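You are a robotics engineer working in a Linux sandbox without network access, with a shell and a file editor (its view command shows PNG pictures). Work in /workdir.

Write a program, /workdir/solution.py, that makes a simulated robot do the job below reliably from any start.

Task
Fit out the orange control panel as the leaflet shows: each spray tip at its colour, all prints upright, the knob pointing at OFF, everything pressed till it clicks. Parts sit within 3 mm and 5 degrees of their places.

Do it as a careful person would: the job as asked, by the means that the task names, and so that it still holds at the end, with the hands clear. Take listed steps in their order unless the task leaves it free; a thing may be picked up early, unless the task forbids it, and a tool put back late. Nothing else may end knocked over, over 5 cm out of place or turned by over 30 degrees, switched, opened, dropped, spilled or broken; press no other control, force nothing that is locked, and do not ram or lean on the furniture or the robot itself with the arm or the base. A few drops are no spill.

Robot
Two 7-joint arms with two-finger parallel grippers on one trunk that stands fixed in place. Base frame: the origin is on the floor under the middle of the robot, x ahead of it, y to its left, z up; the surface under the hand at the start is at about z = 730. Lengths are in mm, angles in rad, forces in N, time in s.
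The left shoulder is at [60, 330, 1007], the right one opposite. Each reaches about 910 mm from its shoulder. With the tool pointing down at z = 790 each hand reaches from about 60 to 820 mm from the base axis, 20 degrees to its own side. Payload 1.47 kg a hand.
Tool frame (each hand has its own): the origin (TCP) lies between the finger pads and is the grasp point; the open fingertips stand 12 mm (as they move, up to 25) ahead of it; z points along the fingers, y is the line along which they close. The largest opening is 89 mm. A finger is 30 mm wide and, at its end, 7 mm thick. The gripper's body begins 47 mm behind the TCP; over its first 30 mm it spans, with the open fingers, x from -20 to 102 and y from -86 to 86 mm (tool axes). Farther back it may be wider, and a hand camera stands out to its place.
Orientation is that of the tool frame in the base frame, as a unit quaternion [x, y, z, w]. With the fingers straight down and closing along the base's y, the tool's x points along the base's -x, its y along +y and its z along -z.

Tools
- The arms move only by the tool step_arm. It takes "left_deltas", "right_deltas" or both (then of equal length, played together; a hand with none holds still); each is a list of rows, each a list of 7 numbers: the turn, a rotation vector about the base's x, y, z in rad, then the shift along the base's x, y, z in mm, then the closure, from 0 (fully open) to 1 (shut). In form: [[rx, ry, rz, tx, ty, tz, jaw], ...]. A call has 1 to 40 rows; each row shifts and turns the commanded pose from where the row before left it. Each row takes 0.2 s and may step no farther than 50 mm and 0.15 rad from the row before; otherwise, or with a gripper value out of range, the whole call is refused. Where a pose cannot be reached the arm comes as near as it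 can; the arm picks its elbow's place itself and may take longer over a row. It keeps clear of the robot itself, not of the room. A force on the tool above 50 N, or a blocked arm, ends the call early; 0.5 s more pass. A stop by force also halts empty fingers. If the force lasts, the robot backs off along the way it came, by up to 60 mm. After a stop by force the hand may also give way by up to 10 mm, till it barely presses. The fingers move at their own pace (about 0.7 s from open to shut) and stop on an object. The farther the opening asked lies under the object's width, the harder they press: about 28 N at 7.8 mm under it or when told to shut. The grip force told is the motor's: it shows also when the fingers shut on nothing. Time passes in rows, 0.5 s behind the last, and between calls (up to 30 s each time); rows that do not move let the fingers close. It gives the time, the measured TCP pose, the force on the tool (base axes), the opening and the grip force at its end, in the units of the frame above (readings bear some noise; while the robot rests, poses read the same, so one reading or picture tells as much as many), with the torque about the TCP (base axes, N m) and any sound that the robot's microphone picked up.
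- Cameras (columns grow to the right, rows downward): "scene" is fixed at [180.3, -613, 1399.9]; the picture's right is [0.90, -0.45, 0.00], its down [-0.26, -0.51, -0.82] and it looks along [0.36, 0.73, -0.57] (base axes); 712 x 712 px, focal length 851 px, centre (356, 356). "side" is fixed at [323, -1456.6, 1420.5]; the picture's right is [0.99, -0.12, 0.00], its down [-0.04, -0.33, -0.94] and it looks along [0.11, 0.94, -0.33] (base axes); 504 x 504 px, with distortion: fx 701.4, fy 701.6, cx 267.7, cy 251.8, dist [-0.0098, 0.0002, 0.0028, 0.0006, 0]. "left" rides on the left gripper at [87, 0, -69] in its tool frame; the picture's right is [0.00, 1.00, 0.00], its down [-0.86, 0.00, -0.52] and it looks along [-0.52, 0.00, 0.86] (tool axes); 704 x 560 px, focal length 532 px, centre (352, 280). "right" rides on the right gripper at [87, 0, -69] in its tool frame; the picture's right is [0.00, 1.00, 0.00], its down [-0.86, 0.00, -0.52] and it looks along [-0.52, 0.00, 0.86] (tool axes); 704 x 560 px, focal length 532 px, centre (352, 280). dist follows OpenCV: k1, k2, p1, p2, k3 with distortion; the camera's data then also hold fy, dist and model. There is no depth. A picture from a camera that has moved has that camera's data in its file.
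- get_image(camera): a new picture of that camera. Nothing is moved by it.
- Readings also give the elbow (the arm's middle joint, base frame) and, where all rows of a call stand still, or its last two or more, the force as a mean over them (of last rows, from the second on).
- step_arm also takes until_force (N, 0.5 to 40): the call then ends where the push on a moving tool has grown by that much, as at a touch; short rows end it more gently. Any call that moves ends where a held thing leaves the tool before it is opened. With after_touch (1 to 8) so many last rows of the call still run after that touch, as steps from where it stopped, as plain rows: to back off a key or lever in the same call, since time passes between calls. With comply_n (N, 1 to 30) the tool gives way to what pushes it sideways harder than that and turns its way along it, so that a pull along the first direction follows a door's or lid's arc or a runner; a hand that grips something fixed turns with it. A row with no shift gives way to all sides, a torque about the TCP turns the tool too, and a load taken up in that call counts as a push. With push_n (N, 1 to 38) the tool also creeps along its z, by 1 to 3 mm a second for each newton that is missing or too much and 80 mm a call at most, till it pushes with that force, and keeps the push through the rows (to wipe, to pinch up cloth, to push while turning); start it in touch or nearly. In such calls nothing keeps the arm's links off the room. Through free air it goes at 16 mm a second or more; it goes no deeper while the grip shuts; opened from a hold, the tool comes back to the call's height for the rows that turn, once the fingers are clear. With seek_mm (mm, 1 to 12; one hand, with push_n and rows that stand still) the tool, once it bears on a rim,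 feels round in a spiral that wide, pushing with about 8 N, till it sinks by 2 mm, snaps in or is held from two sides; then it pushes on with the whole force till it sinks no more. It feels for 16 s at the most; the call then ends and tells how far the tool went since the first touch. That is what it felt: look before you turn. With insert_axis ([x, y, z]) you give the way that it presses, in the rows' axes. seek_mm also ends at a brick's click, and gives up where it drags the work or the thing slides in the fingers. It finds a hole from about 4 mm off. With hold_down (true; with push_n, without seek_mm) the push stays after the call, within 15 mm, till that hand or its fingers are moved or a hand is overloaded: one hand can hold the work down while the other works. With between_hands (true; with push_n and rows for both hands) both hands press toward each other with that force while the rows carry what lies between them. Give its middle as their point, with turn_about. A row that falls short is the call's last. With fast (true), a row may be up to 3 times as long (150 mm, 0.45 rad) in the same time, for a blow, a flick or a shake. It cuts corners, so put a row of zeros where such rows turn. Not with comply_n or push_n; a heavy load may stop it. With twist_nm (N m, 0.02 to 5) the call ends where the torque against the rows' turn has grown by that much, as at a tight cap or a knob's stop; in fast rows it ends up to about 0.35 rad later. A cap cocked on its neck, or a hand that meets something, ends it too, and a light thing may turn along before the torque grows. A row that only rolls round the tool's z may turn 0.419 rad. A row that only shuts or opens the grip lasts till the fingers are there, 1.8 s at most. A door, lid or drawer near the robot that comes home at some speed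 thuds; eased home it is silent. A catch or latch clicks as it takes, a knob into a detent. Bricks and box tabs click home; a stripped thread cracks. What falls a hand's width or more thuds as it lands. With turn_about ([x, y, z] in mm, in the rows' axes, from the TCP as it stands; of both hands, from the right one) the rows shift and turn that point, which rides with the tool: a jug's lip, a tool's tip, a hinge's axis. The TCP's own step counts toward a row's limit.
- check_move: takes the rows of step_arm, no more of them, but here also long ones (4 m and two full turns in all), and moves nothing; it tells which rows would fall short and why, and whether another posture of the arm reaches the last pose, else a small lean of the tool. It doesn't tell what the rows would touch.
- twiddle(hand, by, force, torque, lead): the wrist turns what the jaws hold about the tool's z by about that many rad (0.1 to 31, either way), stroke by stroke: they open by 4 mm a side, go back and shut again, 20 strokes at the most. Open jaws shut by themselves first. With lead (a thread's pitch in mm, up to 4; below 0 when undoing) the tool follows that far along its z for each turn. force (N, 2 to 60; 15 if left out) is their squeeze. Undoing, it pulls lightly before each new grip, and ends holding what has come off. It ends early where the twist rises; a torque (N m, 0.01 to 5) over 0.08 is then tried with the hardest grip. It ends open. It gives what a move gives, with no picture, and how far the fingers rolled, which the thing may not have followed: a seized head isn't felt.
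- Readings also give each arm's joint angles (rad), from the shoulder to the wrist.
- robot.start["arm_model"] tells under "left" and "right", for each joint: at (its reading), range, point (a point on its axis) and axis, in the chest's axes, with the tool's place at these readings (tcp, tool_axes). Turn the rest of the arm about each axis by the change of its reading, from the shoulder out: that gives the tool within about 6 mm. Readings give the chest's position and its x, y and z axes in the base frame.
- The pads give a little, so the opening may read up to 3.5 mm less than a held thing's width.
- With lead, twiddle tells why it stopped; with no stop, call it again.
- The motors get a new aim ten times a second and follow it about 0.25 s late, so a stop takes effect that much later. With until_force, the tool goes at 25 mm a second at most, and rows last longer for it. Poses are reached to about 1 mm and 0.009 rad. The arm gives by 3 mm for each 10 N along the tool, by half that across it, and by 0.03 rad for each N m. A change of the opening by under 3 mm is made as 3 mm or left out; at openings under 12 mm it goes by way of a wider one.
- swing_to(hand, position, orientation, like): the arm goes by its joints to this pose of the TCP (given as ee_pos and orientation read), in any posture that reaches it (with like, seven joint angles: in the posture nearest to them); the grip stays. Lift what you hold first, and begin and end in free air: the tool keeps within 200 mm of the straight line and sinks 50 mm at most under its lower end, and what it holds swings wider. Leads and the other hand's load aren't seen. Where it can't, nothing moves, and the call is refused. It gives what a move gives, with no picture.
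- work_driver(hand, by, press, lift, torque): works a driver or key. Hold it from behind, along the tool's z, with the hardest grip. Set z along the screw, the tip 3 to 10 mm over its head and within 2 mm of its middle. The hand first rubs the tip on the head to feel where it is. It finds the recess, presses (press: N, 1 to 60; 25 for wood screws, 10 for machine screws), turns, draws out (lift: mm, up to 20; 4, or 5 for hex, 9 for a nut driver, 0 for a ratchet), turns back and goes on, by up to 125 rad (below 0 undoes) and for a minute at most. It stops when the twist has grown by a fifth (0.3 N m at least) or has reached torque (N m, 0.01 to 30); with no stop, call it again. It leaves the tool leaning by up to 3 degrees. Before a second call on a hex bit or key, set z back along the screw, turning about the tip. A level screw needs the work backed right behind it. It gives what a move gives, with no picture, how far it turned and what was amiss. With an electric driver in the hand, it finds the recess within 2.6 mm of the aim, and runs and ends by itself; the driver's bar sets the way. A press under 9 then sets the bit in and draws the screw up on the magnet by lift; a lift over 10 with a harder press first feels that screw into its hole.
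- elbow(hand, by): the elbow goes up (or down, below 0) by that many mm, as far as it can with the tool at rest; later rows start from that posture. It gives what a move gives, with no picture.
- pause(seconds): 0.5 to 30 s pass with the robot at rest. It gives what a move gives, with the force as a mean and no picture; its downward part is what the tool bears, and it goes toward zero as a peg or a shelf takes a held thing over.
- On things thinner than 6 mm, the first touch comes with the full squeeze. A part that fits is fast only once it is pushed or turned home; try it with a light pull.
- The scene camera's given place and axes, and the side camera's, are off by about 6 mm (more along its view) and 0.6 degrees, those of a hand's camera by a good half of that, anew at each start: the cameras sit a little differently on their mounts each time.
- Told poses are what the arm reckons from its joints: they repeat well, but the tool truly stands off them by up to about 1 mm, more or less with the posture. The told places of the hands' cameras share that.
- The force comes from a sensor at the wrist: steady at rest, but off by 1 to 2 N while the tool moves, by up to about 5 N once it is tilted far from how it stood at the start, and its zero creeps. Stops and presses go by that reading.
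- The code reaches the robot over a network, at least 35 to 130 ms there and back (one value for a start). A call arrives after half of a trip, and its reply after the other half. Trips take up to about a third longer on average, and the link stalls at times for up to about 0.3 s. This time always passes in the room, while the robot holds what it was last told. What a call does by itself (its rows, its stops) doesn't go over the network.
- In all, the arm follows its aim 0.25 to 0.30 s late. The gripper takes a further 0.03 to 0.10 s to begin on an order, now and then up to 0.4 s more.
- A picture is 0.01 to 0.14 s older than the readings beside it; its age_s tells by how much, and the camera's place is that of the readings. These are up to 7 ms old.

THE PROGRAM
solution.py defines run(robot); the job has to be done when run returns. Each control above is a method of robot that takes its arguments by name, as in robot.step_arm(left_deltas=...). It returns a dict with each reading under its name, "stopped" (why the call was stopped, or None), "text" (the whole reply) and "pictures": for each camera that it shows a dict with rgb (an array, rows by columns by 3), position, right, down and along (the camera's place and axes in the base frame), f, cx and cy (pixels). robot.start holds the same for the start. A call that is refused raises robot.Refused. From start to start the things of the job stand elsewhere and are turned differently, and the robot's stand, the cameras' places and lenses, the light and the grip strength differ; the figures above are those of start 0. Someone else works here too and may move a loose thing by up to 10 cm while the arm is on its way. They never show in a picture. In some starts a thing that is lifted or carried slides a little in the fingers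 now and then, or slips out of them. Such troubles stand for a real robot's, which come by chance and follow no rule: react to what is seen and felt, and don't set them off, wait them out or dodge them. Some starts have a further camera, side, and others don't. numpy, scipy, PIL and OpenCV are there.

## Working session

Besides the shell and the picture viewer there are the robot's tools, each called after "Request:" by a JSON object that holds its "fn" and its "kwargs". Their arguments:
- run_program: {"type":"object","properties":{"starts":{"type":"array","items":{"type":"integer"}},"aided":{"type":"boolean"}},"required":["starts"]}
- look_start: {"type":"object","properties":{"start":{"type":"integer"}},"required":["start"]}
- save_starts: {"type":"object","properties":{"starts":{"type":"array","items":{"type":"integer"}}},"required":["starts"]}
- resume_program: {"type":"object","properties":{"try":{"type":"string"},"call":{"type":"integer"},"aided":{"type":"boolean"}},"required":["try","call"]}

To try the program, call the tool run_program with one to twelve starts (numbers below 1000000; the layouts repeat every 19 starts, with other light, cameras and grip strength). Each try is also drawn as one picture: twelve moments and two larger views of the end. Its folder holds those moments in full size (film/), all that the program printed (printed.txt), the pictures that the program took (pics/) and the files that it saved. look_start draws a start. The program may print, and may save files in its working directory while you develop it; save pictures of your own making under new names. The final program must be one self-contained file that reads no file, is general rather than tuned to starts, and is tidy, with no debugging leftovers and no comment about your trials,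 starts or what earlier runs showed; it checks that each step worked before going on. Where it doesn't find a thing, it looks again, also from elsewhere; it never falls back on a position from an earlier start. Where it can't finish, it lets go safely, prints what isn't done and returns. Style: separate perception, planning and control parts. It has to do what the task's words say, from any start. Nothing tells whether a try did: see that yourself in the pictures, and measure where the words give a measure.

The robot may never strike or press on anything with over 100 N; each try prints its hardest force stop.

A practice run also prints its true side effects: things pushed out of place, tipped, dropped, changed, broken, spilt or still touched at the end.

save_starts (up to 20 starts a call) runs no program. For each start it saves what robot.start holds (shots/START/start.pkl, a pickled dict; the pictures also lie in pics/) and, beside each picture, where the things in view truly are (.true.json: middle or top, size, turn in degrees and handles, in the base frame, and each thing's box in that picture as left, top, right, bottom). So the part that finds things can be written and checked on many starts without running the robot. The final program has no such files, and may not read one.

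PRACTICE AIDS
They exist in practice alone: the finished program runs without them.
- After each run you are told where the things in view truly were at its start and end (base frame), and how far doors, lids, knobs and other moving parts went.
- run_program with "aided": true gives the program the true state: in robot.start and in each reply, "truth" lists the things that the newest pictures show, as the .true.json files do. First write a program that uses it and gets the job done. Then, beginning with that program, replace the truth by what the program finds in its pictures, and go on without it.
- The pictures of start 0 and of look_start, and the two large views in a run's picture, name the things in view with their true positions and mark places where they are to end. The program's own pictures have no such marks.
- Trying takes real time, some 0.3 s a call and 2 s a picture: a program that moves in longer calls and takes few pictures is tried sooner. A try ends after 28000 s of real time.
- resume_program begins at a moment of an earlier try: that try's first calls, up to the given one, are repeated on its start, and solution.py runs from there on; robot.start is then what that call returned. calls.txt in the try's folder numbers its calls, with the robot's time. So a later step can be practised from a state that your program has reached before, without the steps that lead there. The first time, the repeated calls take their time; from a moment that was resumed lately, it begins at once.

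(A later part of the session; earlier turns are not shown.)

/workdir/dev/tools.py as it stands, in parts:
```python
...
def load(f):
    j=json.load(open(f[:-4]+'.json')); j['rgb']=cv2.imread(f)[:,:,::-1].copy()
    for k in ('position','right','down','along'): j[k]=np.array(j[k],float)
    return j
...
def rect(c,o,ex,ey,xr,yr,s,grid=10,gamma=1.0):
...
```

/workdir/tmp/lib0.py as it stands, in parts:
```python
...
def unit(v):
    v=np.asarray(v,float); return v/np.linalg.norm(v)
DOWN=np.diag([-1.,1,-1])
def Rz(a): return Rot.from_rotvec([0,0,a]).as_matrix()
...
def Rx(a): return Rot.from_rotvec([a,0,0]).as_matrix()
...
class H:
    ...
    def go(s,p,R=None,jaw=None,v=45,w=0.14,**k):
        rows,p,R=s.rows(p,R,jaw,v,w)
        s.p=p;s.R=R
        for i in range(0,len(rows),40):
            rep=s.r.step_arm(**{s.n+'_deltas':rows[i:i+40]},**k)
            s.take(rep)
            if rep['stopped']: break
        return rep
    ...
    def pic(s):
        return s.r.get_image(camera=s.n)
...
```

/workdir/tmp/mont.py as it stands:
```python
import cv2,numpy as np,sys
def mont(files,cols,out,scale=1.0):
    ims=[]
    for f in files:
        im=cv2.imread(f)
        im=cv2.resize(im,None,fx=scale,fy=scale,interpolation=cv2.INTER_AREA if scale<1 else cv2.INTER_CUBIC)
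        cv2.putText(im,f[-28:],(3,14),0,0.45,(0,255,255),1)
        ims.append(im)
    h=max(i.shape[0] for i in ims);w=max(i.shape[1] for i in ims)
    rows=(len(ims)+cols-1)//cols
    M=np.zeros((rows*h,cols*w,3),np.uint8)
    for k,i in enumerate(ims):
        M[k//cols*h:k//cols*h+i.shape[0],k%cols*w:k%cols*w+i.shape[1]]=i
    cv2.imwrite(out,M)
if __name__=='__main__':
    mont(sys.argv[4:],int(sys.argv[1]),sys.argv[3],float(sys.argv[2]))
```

Request:
{"fn": "run_program", "kwargs": {"starts": [0], "aided": true}}

```text
start 0: the program ran to its end; ended at 120 s after 141 calls; force stops 0; side effects: none; picture: runs/005_start0/film.png
truly, at the start (base frame, mm): control panel middle [620.0, 115.0, 753.0], turned -90.0 degrees; grommet middle [398.0, -16.0, 737.0], turned 142.0 degrees; red spray tip middle [629.0, -85.0, 750.0], turned -90.0 degrees; grommet middle [402.0, 286.0, 737.0], turned -139.0 degrees; yellow spray tip middle [430.0, -126.0, 741.0], turned 36.0 degrees; grommet middle [723.0, 89.0, 737.0], turned -174.0 degrees; green spray tip middle [726.0, -155.0, 741.0], turned -180.0 degrees; grommet middle [402.0, 151.0, 737.0], turned 76.0 degrees; white spray tip middle [528.0, -122.0, 741.0], turned -113.0 degrees; grommet middle [329.0, 312.0, 737.0], turned 113.0 degrees; black spray tip middle [567.0, -153.0, 741.0], turned 63.0 degrees; pressure gauge middle [474.0, 122.0, 743.0], turned 89.0 degrees; hour meter middle [472.0, 13.0, 742.0], turned 162.0 degrees; blue indicator middle [538.0, 411.0, 741.0], turned 89.0 degrees; rocker unit middle [493.0, 299.0, 744.0], turned 122.0 degrees; soap knob middle [486.0, 201.0, 739.0], turned -45.0 degrees
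truly, at the end (base frame, mm): control panel middle [620.0, 115.0, 753.0], turned -90.0 degrees; grommet middle [398.0, -16.0, 737.0], turned 142.0 degrees; red spray tip middle [629.0, -85.0, 750.0], turned -90.0 degrees; grommet middle [402.0, 286.0, 737.0], turned -139.0 degrees; yellow spray tip middle [430.0, -126.0, 741.0], turned 36.0 degrees; grommet middle [723.0, 89.0, 737.0], turned -174.0 degrees; green spray tip middle [726.0, -155.0, 741.0], turned -180.0 degrees; grommet middle [402.0, 151.0, 737.0], turned 76.0 degrees; white spray tip middle [528.0, -122.0, 741.0], turned -113.0 degrees; grommet middle [329.0, 312.0, 737.0], turned 113.0 degrees; black spray tip middle [567.0, -153.0, 741.0], turned 63.0 degrees; pressure gauge middle [474.0, 122.0, 743.0], turned 89.0 degrees; hour meter middle [472.0, 13.0, 742.0], turned 162.0 degrees; blue indicator middle [538.0, 411.0, 741.0], turned 89.0 degrees; rocker unit middle [493.0, 299.0, 744.0], turned 122.0 degrees; soap knob middle [486.0, 201.0, 739.0], turned -45.0 degrees
,-0.4,0.1] [2.7,-0.4,0.0] [1.9,0.1,-0.5] [1.9,0.1,-0.2] [1.9,0.1,-0.3] [1.9,0.1,-0.3] [1.9,0.1,-0.3] [1.9,0.1,-0.3] [0.8,0.7,-0.1] [0.9,0.6,0.0] [0.9,0.6,0.0] [0.9,0.6,0.0] [0.9,0.6,0.0]
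1 [0.9,0.6,0.0] [0.9,0.6,0.0] [-0.1,1.0,-0.1] [0.0,1.0,0.0] [0.0,1.0,0.0] [0.0,1.0,0.0] [0.6,2.0,0.1] [0.6,1.9,0.0] [0.6,1.8,0.1] [0.6,1.8,0.1] [0.6,1.8,0.1] [0.6,1.9,0.1] [0.6,1.9,0.1] [0.6,1.9,0.1] [0.6,1.8,0.1] [0.6,1.8,0.1] [0.6,1.8,0.1] [0.6,1.9,0.1] [-0.1,0.8,0.0] [-0.1,1.0,0.1] [-0.1,0.9,0.0] [-0.1,0.9,0.0] [-0.1,1.0,0.0] [0.4,-0.4,0.1]
2 [0.4,-0.4,0.0] [0.2,-0.5,0.9] [0.3,-0.5,0.9] [0.3,-0.5,0.9] [0.3,-0.5,0.9] [0.3,-0.5,0.9] [0.3,-0.3,2.1] [0.4,-0.3,2.1] [0.3,-0.3,2.1] [0.4,-0.3,2.1] [0.4,-0.3,2.1] [0.4,-0.4,2.7] [0.5,-0.4,2.7] [0.8,0.6,1.8] [0.8,0.5,1.9] [0.8,0.5,1.9] [0.8,0.5,1.9] [0.8,0.5,1.8] [1.0,0.4,0.9] [0.8,0.5,0.7] [0.8,0.4,0.7] [0.8,0.5,0.7] [0.8,0.5,0.7] [0.8,0.5,0.7]
servo [-0.6,-0.1,-0.5] [-0.1,-0.3,-0.1] [-0.1,-0.2,0.0] [-0.1,-0.3,0.0] [-0.1,-0.3,0.0] [-0.1,-0.3,0.0] [0.5,0.7,0.1] [0.1,-0.3,-0.1]
servo [-0.8,-0.4,-0.4] [-0.2,0.6,-0.5] [0.6,-0.1,0.8] [-1.0,-0.4,-0.6] [0.6,0.1,0.6] [0.4,0.0,-0.8] [0.2,0.2,0.3] [0.1,0.2,0.2]
servo [-0.4,0.2,-0.7] [-0.1,0.1,-0.3] [-0.2,-0.8,1.0] [0.2,0.6,-0.4] [0.1,0.4,-0.1] [-0.5,-0.9,-0.2] [0.0,0.4,0.8] [0.1,0.5,-0.1]
servo [-0.2,-0.5,0.3] [-0.2,0.6,-0.1] [-0.5,-0.2,-0.4] [0.9,0.2,-0.3] [-0.7,-0.4,0.7] [-0.3,0.7,-0.5] [0.9,0.2,0.7] [-1.1,-0.2,-0.9]
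servo [-0.3,0.2,-0.3] [-0.3,0.1,-0.3] [0.1,0.1,0.8] [-0.0,0.2,-0.1] [-0.1,0.2,-0.1] [-0.1,0.2,-0.1] [-0.1,0.2,-0.1] [-0.1,0.2,-0.1]
servo [-0.2,0.6,0.2] [-0.7,-0.2,0.2] [0.7,0.3,-1.0] [-0.8,-0.4,0.4] [0.6,0.3,0.0] [-0.6,-0.2,0.2] [-0.6,-0.1,0.0] [0.6,0.3,0.0]
[0.239, 0.408, 0.002, 1.859, -0.002, 0.874, 1.885] [597.  197.6 848.2] [0.681, 0.732, 0.0, 0.0]
[0.239, 0.408, 0.002, 1.859, -0.002, 0.874, 1.885] [597.0, 197.5, 848.3] [0.681, 0.732, 0.0, 0.0]
[0.241, 0.412, 0.002, 1.854, -0.002, 0.876, 1.887] [597.9 197.  848. ] [0.681, 0.732, 0.0, 0.0]
[0.241, 0.412, 0.002, 1.854, -0.002, 0.876, 1.887] [597.9, 197.0, 848.1] [0.681, 0.732, 0.0, 0.0]
[0.239, 0.415, 0.002, 1.848, -0.002, 0.878, 1.885] [599.4 197.3 848.1] [0.681, 0.732, 0.0, 0.0]
[0.239, 0.415, 0.002, 1.848, -0.002, 0.878, 1.885] [599.3, 197.2, 848.2] [0.681, 0.732, 0.0, 0.0]
[0.239, 0.417, 0.002, 1.843, -0.002, 0.88, 1.885] [600.1 196.9 848.1] [0.681, 0.732, 0.0, 0.0]
[0.239, 0.417, 0.002, 1.843, -0.002, 0.88, 1.885] [600.0, 197.0, 848.1] [0.681, 0.732, 0.0, 0.0]
[] [0.424, -0.305, -0.344, 2.548, -0.133, 0.887, -2.361]
```

```bash
cd /workdir; cat runs/005_start0/printed.txt | cut -c1-700; python3 tmp/mont.py 4 0.8 tmp/m1.jpg $(ls runs/005_start0/pics/*side.png | tail -1) shots/{5,7,11}/pics/000_side.png
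```

```text
swing left [0.24 0.41 0.   1.85 0.   0.88 1.88] 0.0 -> [0.232, 0.414, 0.005, 1.845, -0.003, 0.885, 1.881] err [-0.2 -0.2 -0.2] [ 0.001  0.001 -0.   ] t 4.0 None []
0 [0.4,-0.4,0.1] [0.3,-0.3,0.0] [1.0,0.5,0.1] [1.0,0.6,0.0] [1.0,0.6,0.0] [1.9,0.1,0.3] [1.9,0.1,0.1] [1.9,0.1,0.1] [1.9,0.1,0.1] [1.9,0.1,0.1] [1.9,0.1,0.1] [2.8,-0.4,0.1] [2.7,-0.4,0.0] [1.9,0.1,-0.5] [1.9,0.1,-0.2] [1.9,0.1,-0.3] [1.9,0.1,-0.3] [1.9,0.1,-0.3] [1.9,0.1,-0.3] [0.8,0.7,-0.1] [0.9,0.6,0.0] [0.9,0.6,0.0] [0.9,0.6,0.0] [0.9,0.6,0.0]
1 [0.9,0.6,0.0] [0.9,0.6,0.0] [-0.1,1.0,-0.1] [0.0,1.0,0.0] [0.0,1.0,0.0] [0.0,1.0,0.0] [0.6,2.0,0.1] [0.6,1.9,0.0] [0.6,1.8,0.1] [0.6,1.8,0.1] [0.6,1.8,0.1] [0.6,1.9,0.1] [0.6,1.9,0.1] [0.6,1.9,0.1] [0.6,1.8,0.1] [0.6,1.8,0.1] [0.6,1.8,0.1] [0.6,1.9,0.1] [-0.1,0.8,0.0] [-0.1,1.0,0.1] [-0.1,0.9,0.0] [-0.1,0.9,0.0] [-0.1,1.0,0.0] [0.4,-0.4,0.1]
2 [0.4,-0.4,0.0] [0.2,-0.5,0.9] [0.3,-0.5,0.9] [0.3,-0.5,0.9] [0.3,-0.5,0.9] [0.3,-0.5,0.9] [0.3,-0.3,2.1] [0.4,-0.3,2.1] [0.3,-0.3,2.1] [0.4,-0.3,2.1] [0.4,-0.3,2.1] [0.4,-0.4,2.7] [0.5,-0.4,2.7] [0.8,0.6,1.8] [0.8,0.5,1.9] [0.8,0.5,1.9] [0.8,0.5,1.9] [0.8,0.5,1.8] [1.0,0.4,0.9] [0.8,0.5,0.7] [0.8,0.4,0.7] [0.8,0.5,0.7] [0.8,0.5,0.7] [0.8,0.5,0.7]
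servo [-0.6,-0.1,-0.5] [-0.1,-0.3,-0.1] [-0.1,-0.2,0.0] [-0.1,-0.3,0.0] [-0.1,-0.3,0.0] [-0.1,-0.3,0.0] [0.5,0.7,0.1] [0.1,-0.3,-0.1]
servo [-0.8,-0.4,-0.4] [-0.2,0.6,-0.5] [0.6,-0.1,0.8] [-1.0,-0.4,-0.6] [0.6,0.1,0.6] [0.4,0.0,-0.8] [0.2,0.2,0.3] [0.1,0.2,0.2]
servo [-0.4,0.2,-0.7] [-0.1,0.1,-0.3] [-0.2,-0.8,1.0] [0.2,0.6,-0.4] [0.1,0.4,-0.1] [-0.5,-0.9,-0.2] [0.0,0.4,0.8] [0.1,0.5,-0.1]
servo [-0.2,-0.5,0.3] [-0.2,0.6,-0.1] [-0.5,-0.2,-0.4] [0.9,0.2,-0.3] [-0.7,-0.4,0.7] [-0.3,0.7,-0.5] [0.9,0.2,0.7] [-1.1,-0.2,-0.9]
servo [-0.3,0.2,-0.3] [-0.3,0.1,-0.3] [0.1,0.1,0.8] [-0.0,0.2,-0.1] [-0.1,0.2,-0.1] [-0.1,0.2,-0.1] [-0.1,0.2,-0.1] [-0.1,0.2,-0.1]
servo [-0.2,0.6,0.2] [-0.7,-0.2,0.2] [0.7,0.3,-1.0] [-0.8,-0.4,0.4] [0.6,0.3,0.0] [-0.6,-0.2,0.2] [-0.6,-0.1,0.0] [0.6,0.3,0.0]
[0.239, 0.408, 0.002, 1.859, -0.002, 0.874, 1.885] [597.  197.6 848.2] [0.681, 0.732, 0.0, 0.0]
[0.239, 0.408, 0.002, 1.859, -0.002, 0.874, 1.885] [597.0, 197.5, 848.3] [0.681, 0.732, 0.0, 0.0]
[0.241, 0.412, 0.002, 1.854, -0.002, 0.876, 1.887] [597.9 197.  848. ] [0.681, 0.732, 0.0, 0.0]
[0.241, 0.412, 0.002, 1.854, -0.002, 0.876, 1.887] [597.9, 197.0, 848.1] [0.681, 0.732, 0.0, 0.0]
[0.239, 0.415, 0.002, 1.848, -0.002, 0.878, 1.885] [599.4 197.3 848.1] [0.681, 0.732, 0.0, 0.0]
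[0.239, 0.415, 0.002, 1.848, -0.002, 0.878, 1.885] [599.3, 197.2, 848.2] [0.681, 0.732, 0.0, 0.0]
[0.239, 0.417, 0.002, 1.843, -0.002, 0.88, 1.885] [600.1 196.9 848.1] [0.681, 0.732, 0.0, 0.0]
[0.239, 0.417, 0.002, 1.843, -0.002, 0.88, 1.885] [600.0, 197.0, 848.1] [0.681, 0.732, 0.0, 0.0]
[] [0.424, -0.305, -0.344, 2.548, -0.133, 0.887, -2.361]
```

View /workdir/tmp/m1.jpg

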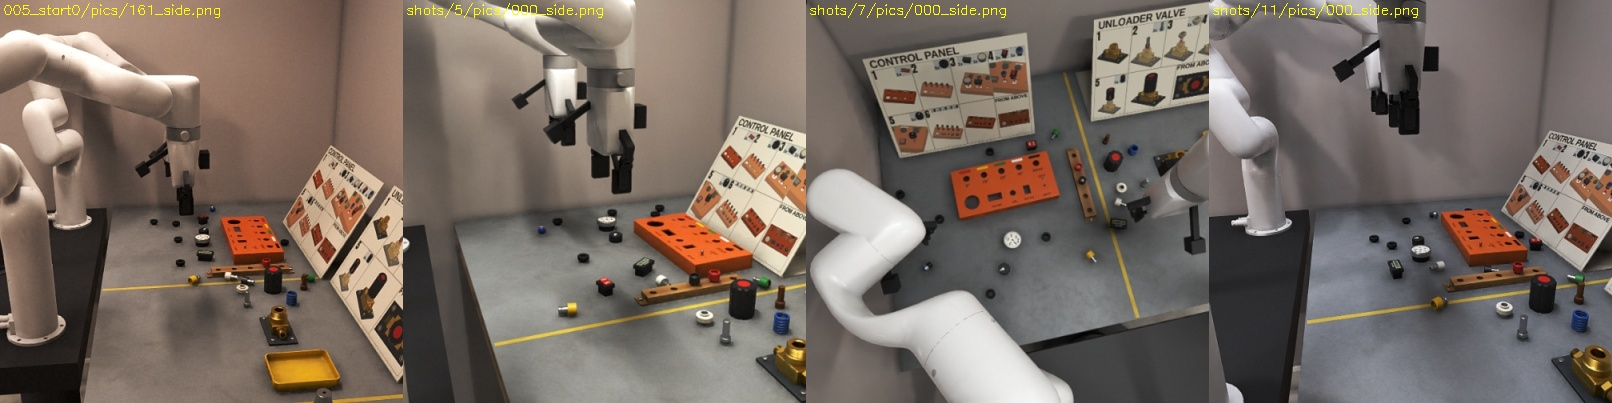

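```bash
cd /workdir; head -5 runs/004_start0/calls.txt; cat tmp/lib0.py > solution.py; cat >> solution.py <<'E'
def run(robot):
    print(robot.start.keys()); print(robot.start['text'])
    R=H(robot,'right'); L=H(robot,'left')
    robot.get_image(camera='side'); robot.get_image(camera='scene'); robot.get_image(camera='left')
    L.go(L.p)
    print(L.rep['text'])
    R.go([330,-400,1000],DOWN)
    R.go([450,-250,1150],Rx(1.3)@Rz(1.57)@DOWN); R.go(R.p); R.pic()
    R.go([450,-250,1150],Rx(1.5)@Rz(1.57)@DOWN); R.go(R.p); R.pic()
E
```

```text
1 6.3 s swing_to
2 7.1 s step_arm
3 14.3 s swing_to
4 15.8 s step_arm
5 17.3 s step_arm
```

Request:
{"fn": "resume_program", "kwargs": {"try": "004_start0", "call": 3}}

```text
start 0: the program ran to its end; ended at 22 s after 11 calls; force stops 0; side effects: none; picture: runs/006_start0/film.png
truly, at the start (base frame, mm): control panel middle [620.0, 115.0, 753.0], turned -90.0 degrees; grommet middle [398.0, -16.0, 737.0], turned 142.0 degrees; red spray tip middle [629.0, -85.0, 750.0], turned -90.0 degrees; grommet middle [402.0, 286.0, 737.0], turned -139.0 degrees; yellow spray tip middle [430.0, -126.0, 741.0], turned 36.0 degrees; grommet middle [723.0, 89.0, 737.0], turned -174.0 degrees; green spray tip middle [726.0, -155.0, 741.0], turned -180.0 degrees; grommet middle [402.0, 151.0, 737.0], turned 76.0 degrees; white spray tip middle [528.0, -122.0, 741.0], turned -113.0 degrees; grommet middle [329.0, 312.0, 737.0], turned 113.0 degrees; black spray tip middle [567.0, -153.0, 741.0], turned 63.0 degrees; pressure gauge middle [474.0, 122.0, 743.0], turned 89.0 degrees; hour meter middle [472.0, 13.0, 742.0], turned 162.0 degrees; blue indicator middle [538.0, 411.0, 741.0], turned 89.0 degrees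; rocker unit middle [493.0, 299.0, 744.0], turned 122.0 degrees; soap knob middle [486.0, 201.0, 739.0], turned -45.0 degrees
truly, at the end (base frame, mm): control panel middle [620.0, 115.0, 753.0], turned -90.0 degrees; grommet middle [398.0, -16.0, 737.0], turned 142.0 degrees; red spray tip middle [629.0, -85.0, 750.0], turned -90.0 degrees; grommet middle [402.0, 286.0, 737.0], turned -139.0 degrees; yellow spray tip middle [430.0, -126.0, 741.0], turned 36.0 degrees; grommet middle [723.0, 89.0, 737.0], turned -174.0 degrees; green spray tip middle [726.0, -155.0, 741.0], turned -180.0 degrees; grommet middle [402.0, 151.0, 737.0], turned 76.0 degrees; white spray tip middle [528.0, -122.0, 741.0], turned -113.0 degrees; grommet middle [329.0, 312.0, 737.0], turned 113.0 degrees; black spray tip middle [567.0, -153.0, 741.0], turned 63.0 degrees; pressure gauge middle [474.0, 122.0, 743.0], turned 89.0 degrees; hour meter middle [472.0, 13.0, 742.0], turned 162.0 degrees; blue indicator middle [538.0, 411.0, 741.0], turned 89.0 degrees; rocker unit middle [493.0, 299.0, 744.0], turned 122.0 degrees; soap knob middle [486.0, 201.0, 739.0], turned -45.0 degrees
dict_keys(['stopped', 'text', 'time', 'left_ee_pos', 'left_orientation', 'left_wrist_force', 'left_torque', 'left_opening', 'left_gripper_force', 'left_joint angles', 'left_elbow', 'right_ee_pos', 'right_orientation', 'right_wrist_force', 'right_torque', 'right_opening', 'right_gripper_force', 'right_joint angles', 'right_elbow', 'the left forearm leant on something, up to 52 N', 'chest position', 'chest axes', 'hardest press of base, trunk or arm so far', 'stops so far', 'stopped (left hand)', 'pictures', 'arm_model'])
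time: 14.3
left_ee_pos: [414.7, 304.5, 898.6]
left_orientation: [-0.299, 0.954, 0.004, 0.013]
left_wrist_force: [-0.1, 0.1, 0.0]
left_torque: [0.0, -0.01, 0.0]
left_opening: 88.8
left_gripper_force: 0.1
left_joint angles: [0.408, -0.325, -0.323, 2.569, -0.157, 0.866, -2.332]
left_elbow: [24.0, 364.0, 1300.9]
right_ee_pos: [330.0, -400.1, 1000.3]
right_orientation: [-0.001, 1.0, 0.0, 0.002]
right_wrist_force: [0.0, -0.2, -0.2]
right_torque: [0.03, -0.01, 0.01]
right_opening: 88.8
right_gripper_force: 0.0
right_joint angles: [-1.059, -0.878, 0.592, 2.519, 0.45, 1.422, 2.414]
right_elbow: [-11.1, -143.0, 1227.9]
the left forearm leant on something, up to 52 N
chest position: [0.1, 0.1, 1007.0]
chest axes: [[1.0, 0.0, 0.0], [0.0, 1.0, 0.0], [0.0, 0.0, 1.0]]
hardest press of base, trunk or arm so far: 52 N
stops so far: 1
stopped (left hand): the arm was blocked (forearm on something outside); the commanded pose is now the measured one
time: 15.3
left_ee_pos: [414.7, 304.4, 898.6]
left_orientation: [-0.299, 0.954, 0.005, 0.014]
left_wrist_force: [0.0, -0.1, 0.0]
left_mean force: [-0.07, -0.05, -0.06]
left_torque: [0.01, 0.0, 0.0]
left_opening: 88.8
left_gripper_force: 0.0
left_joint angles: [0.41, -0.325, -0.323, 2.569, -0.159, 0.866, -2.332]
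left_elbow: [24.0, 364.0, 1300.9]
right_ee_pos: [330.0, -400.2, 1000.3]
right_orientation: [-0.001, 1.0, 0.0, 0.001]
right_wrist_force: [0.0, -0.2, -0.1]
right_mean force: [0.01, -0.07, -0.09]
right_torque: [0.02, 0.01, 0.0]
right_opening: 88.8
right_gripper_force: 0.0
right_joint angles: [-1.059, -0.878, 0.592, 2.519, 0.45, 1.422, 2.414]
right_elbow: [-11.1, -143.0, 1227.9]
left joints allow a turn about the tool's z of: [1.396, -6.283]
chest position: [0.1, -0.0, 1007.0]
chest axes: [[1.0, 0.0, 0.0], [0.0, 1.0, 0.0], [0.0, 0.0, 1.0]]
hardest press of base, trunk or arm so far: 52 N
stops so far: 1
```

```bash
cd /workdir; ls runs; d=$(ls -d runs/* | tail -1); cat $d/printed.txt | cut -c1-600 | grep -v chest | head -32; python3 tmp/mont.py 3 0.8 tmp/m1.jpg $(ls $d/pics/*.png | tail -5)
```

```text
002_start0
003_start0
004_start0
005_start0
006_start0
time: 14.3
left_ee_pos: [414.7, 304.5, 898.6]
left_orientation: [-0.299, 0.954, 0.004, 0.013]
left_wrist_force: [-0.1, 0.1, 0.0]
left_torque: [0.0, -0.01, 0.0]
left_opening: 88.8
left_gripper_force: 0.1
left_joint angles: [0.408, -0.325, -0.323, 2.569, -0.157, 0.866, -2.332]
left_elbow: [24.0, 364.0, 1300.9]
right_ee_pos: [330.0, -400.1, 1000.3]
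right_orientation: [-0.001, 1.0, 0.0, 0.002]
right_wrist_force: [0.0, -0.2, -0.2]
right_torque: [0.03, -0.01, 0.01]
right_opening: 88.8
right_gripper_force: 0.0
right_joint angles: [-1.059, -0.878, 0.592, 2.519, 0.45, 1.422, 2.414]
right_elbow: [-11.1, -143.0, 1227.9]
the left forearm leant on something, up to 52 N
hardest press of base, trunk or arm so far: 52 N
stops so far: 1
stopped (left hand): the arm was blocked (forearm on something outside); the commanded pose is now the measured one
time: 15.3
left_ee_pos: [414.7, 304.4, 898.6]
left_orientation: [-0.299, 0.954, 0.005, 0.014]
left_wrist_force: [0.0, -0.1, 0.0]
left_mean force: [-0.07, -0.05, -0.06]
left_torque: [0.01, 0.0, 0.0]
left_opening: 88.8
left_gripper_force: 0.0
left_joint angles: [0.41, -0.325, -0.323, 2.569, -0.159, 0.866, -2.332]
left_elbow: [24.0, 364.0, 1300.9]
right_ee_pos: [330.0, -400.2, 1000.3]
```

View /workdir/tmp/m1.jpg

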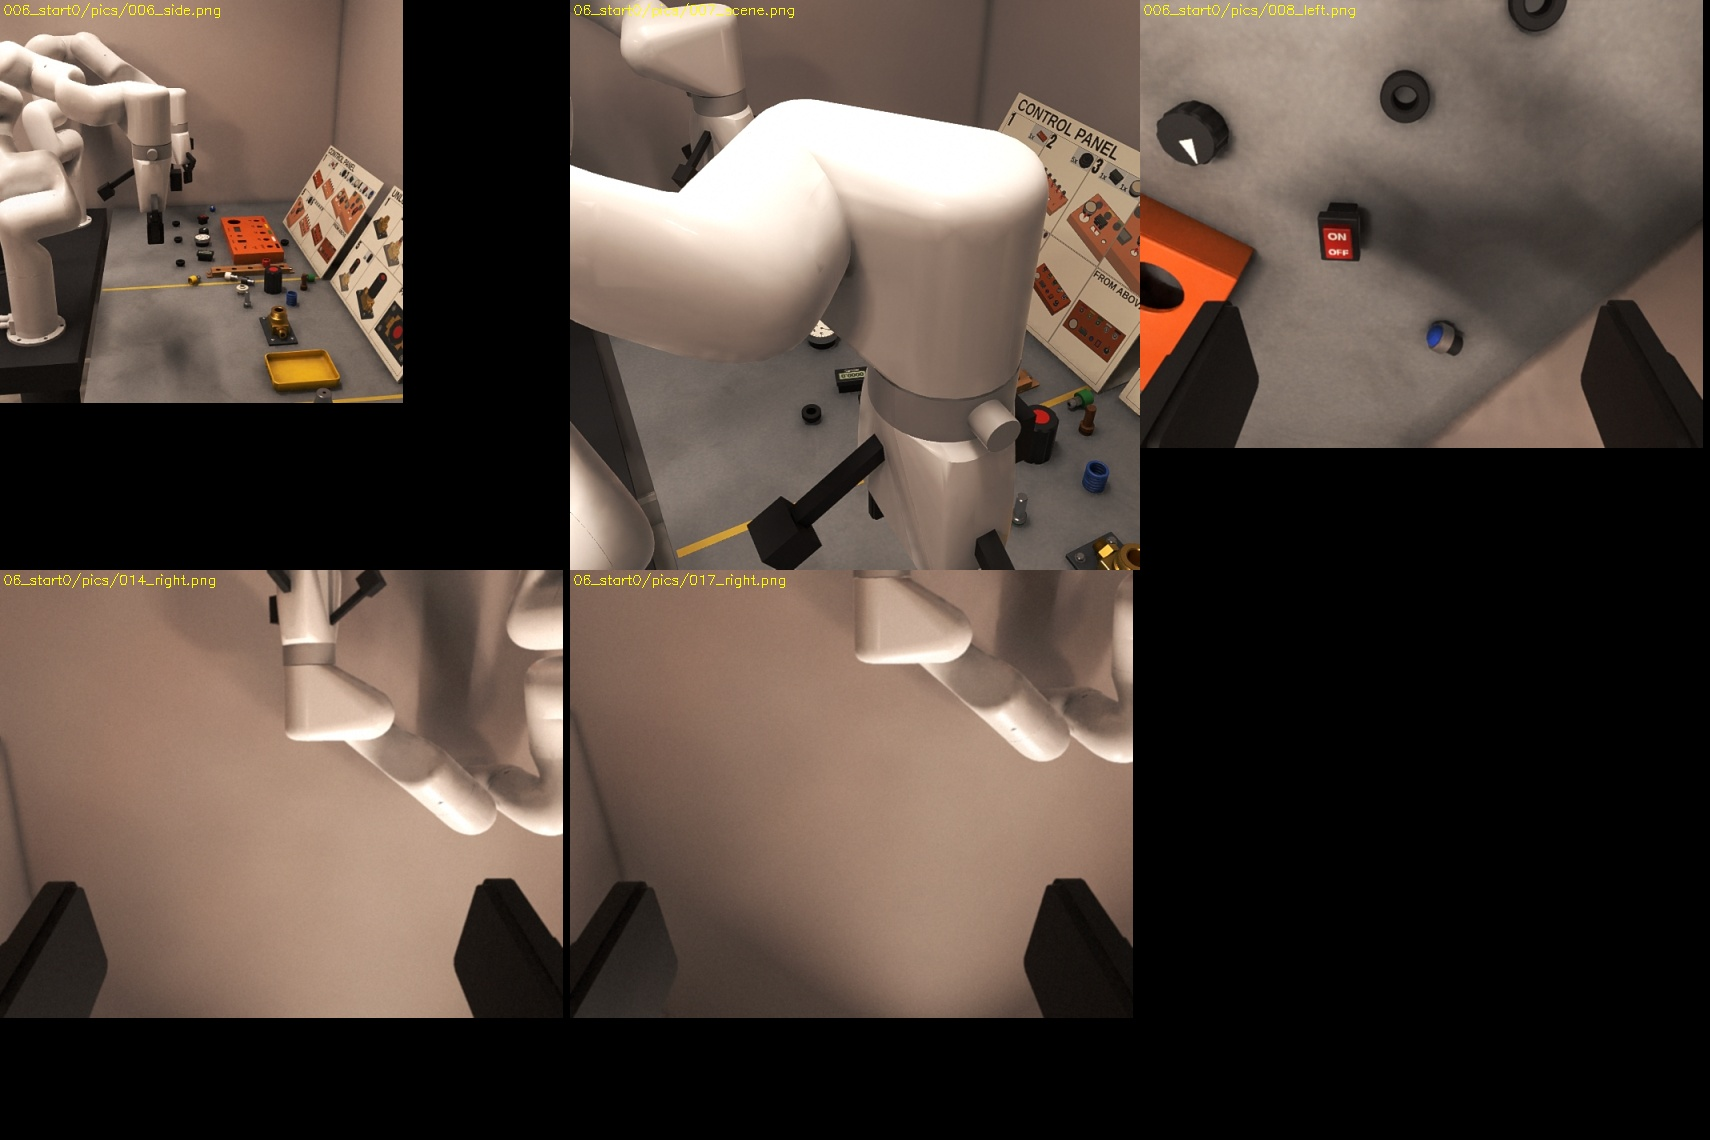

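```bash
cd /workdir; python3 - <<'E'
import sys; sys.path.insert(0,'dev'); sys.path.insert(0,'tmp')
from tools import *
from lib0 import *
def tri(obs):
    A=np.zeros((3,3));b=np.zeros(3)
    for c,uv in obs:
        d=unit(c['along']+c['right']*(uv[0]-c['cx'])/c['f']+c['down']*(uv[1]-c['cy'])/c['f']); M=np.eye(3)-np.outer(d,d); A+=M;b+=M@c['position']
    return np.linalg.solve(A,b)
a=load('runs/002_start0/pics/002_right.png'); b=load('runs/002_start0/pics/004_right.png'); s=load('shots/0/pics/000_scene.png'); d=load('runs/002_start0/pics/007_right.png')
print('top left',tri([(a,(463/.85,382/.85)),(b,((1044-598)/.85,388/.85)),(s,(561,115))]))
print('bottom left',tri([(a,(473/.85,17/.85)),(d,((1645-1196)/.85,154/.85)),(s,(457,316))]))
ims=[]
for n in (0,2,7,12):
    row=[]
    for cam in ('left','scene'):
        c=load(f'shots/{n}/pics/000_{cam}.png')
        row.append(rect(c,[0,0,730],[0,1,0],[1,0,0],(-330,650),(200,950),0.8,grid=50))
    ims.append(row)
cv2.imwrite('tmp/m1.jpg',np.vstack([np.hstack(r) for r in ims[:3]]))
E
```

```text
top left [944.31780951 287.212438   993.38614086]
bottom left [783.31643202 281.25292524 712.23604188]
```

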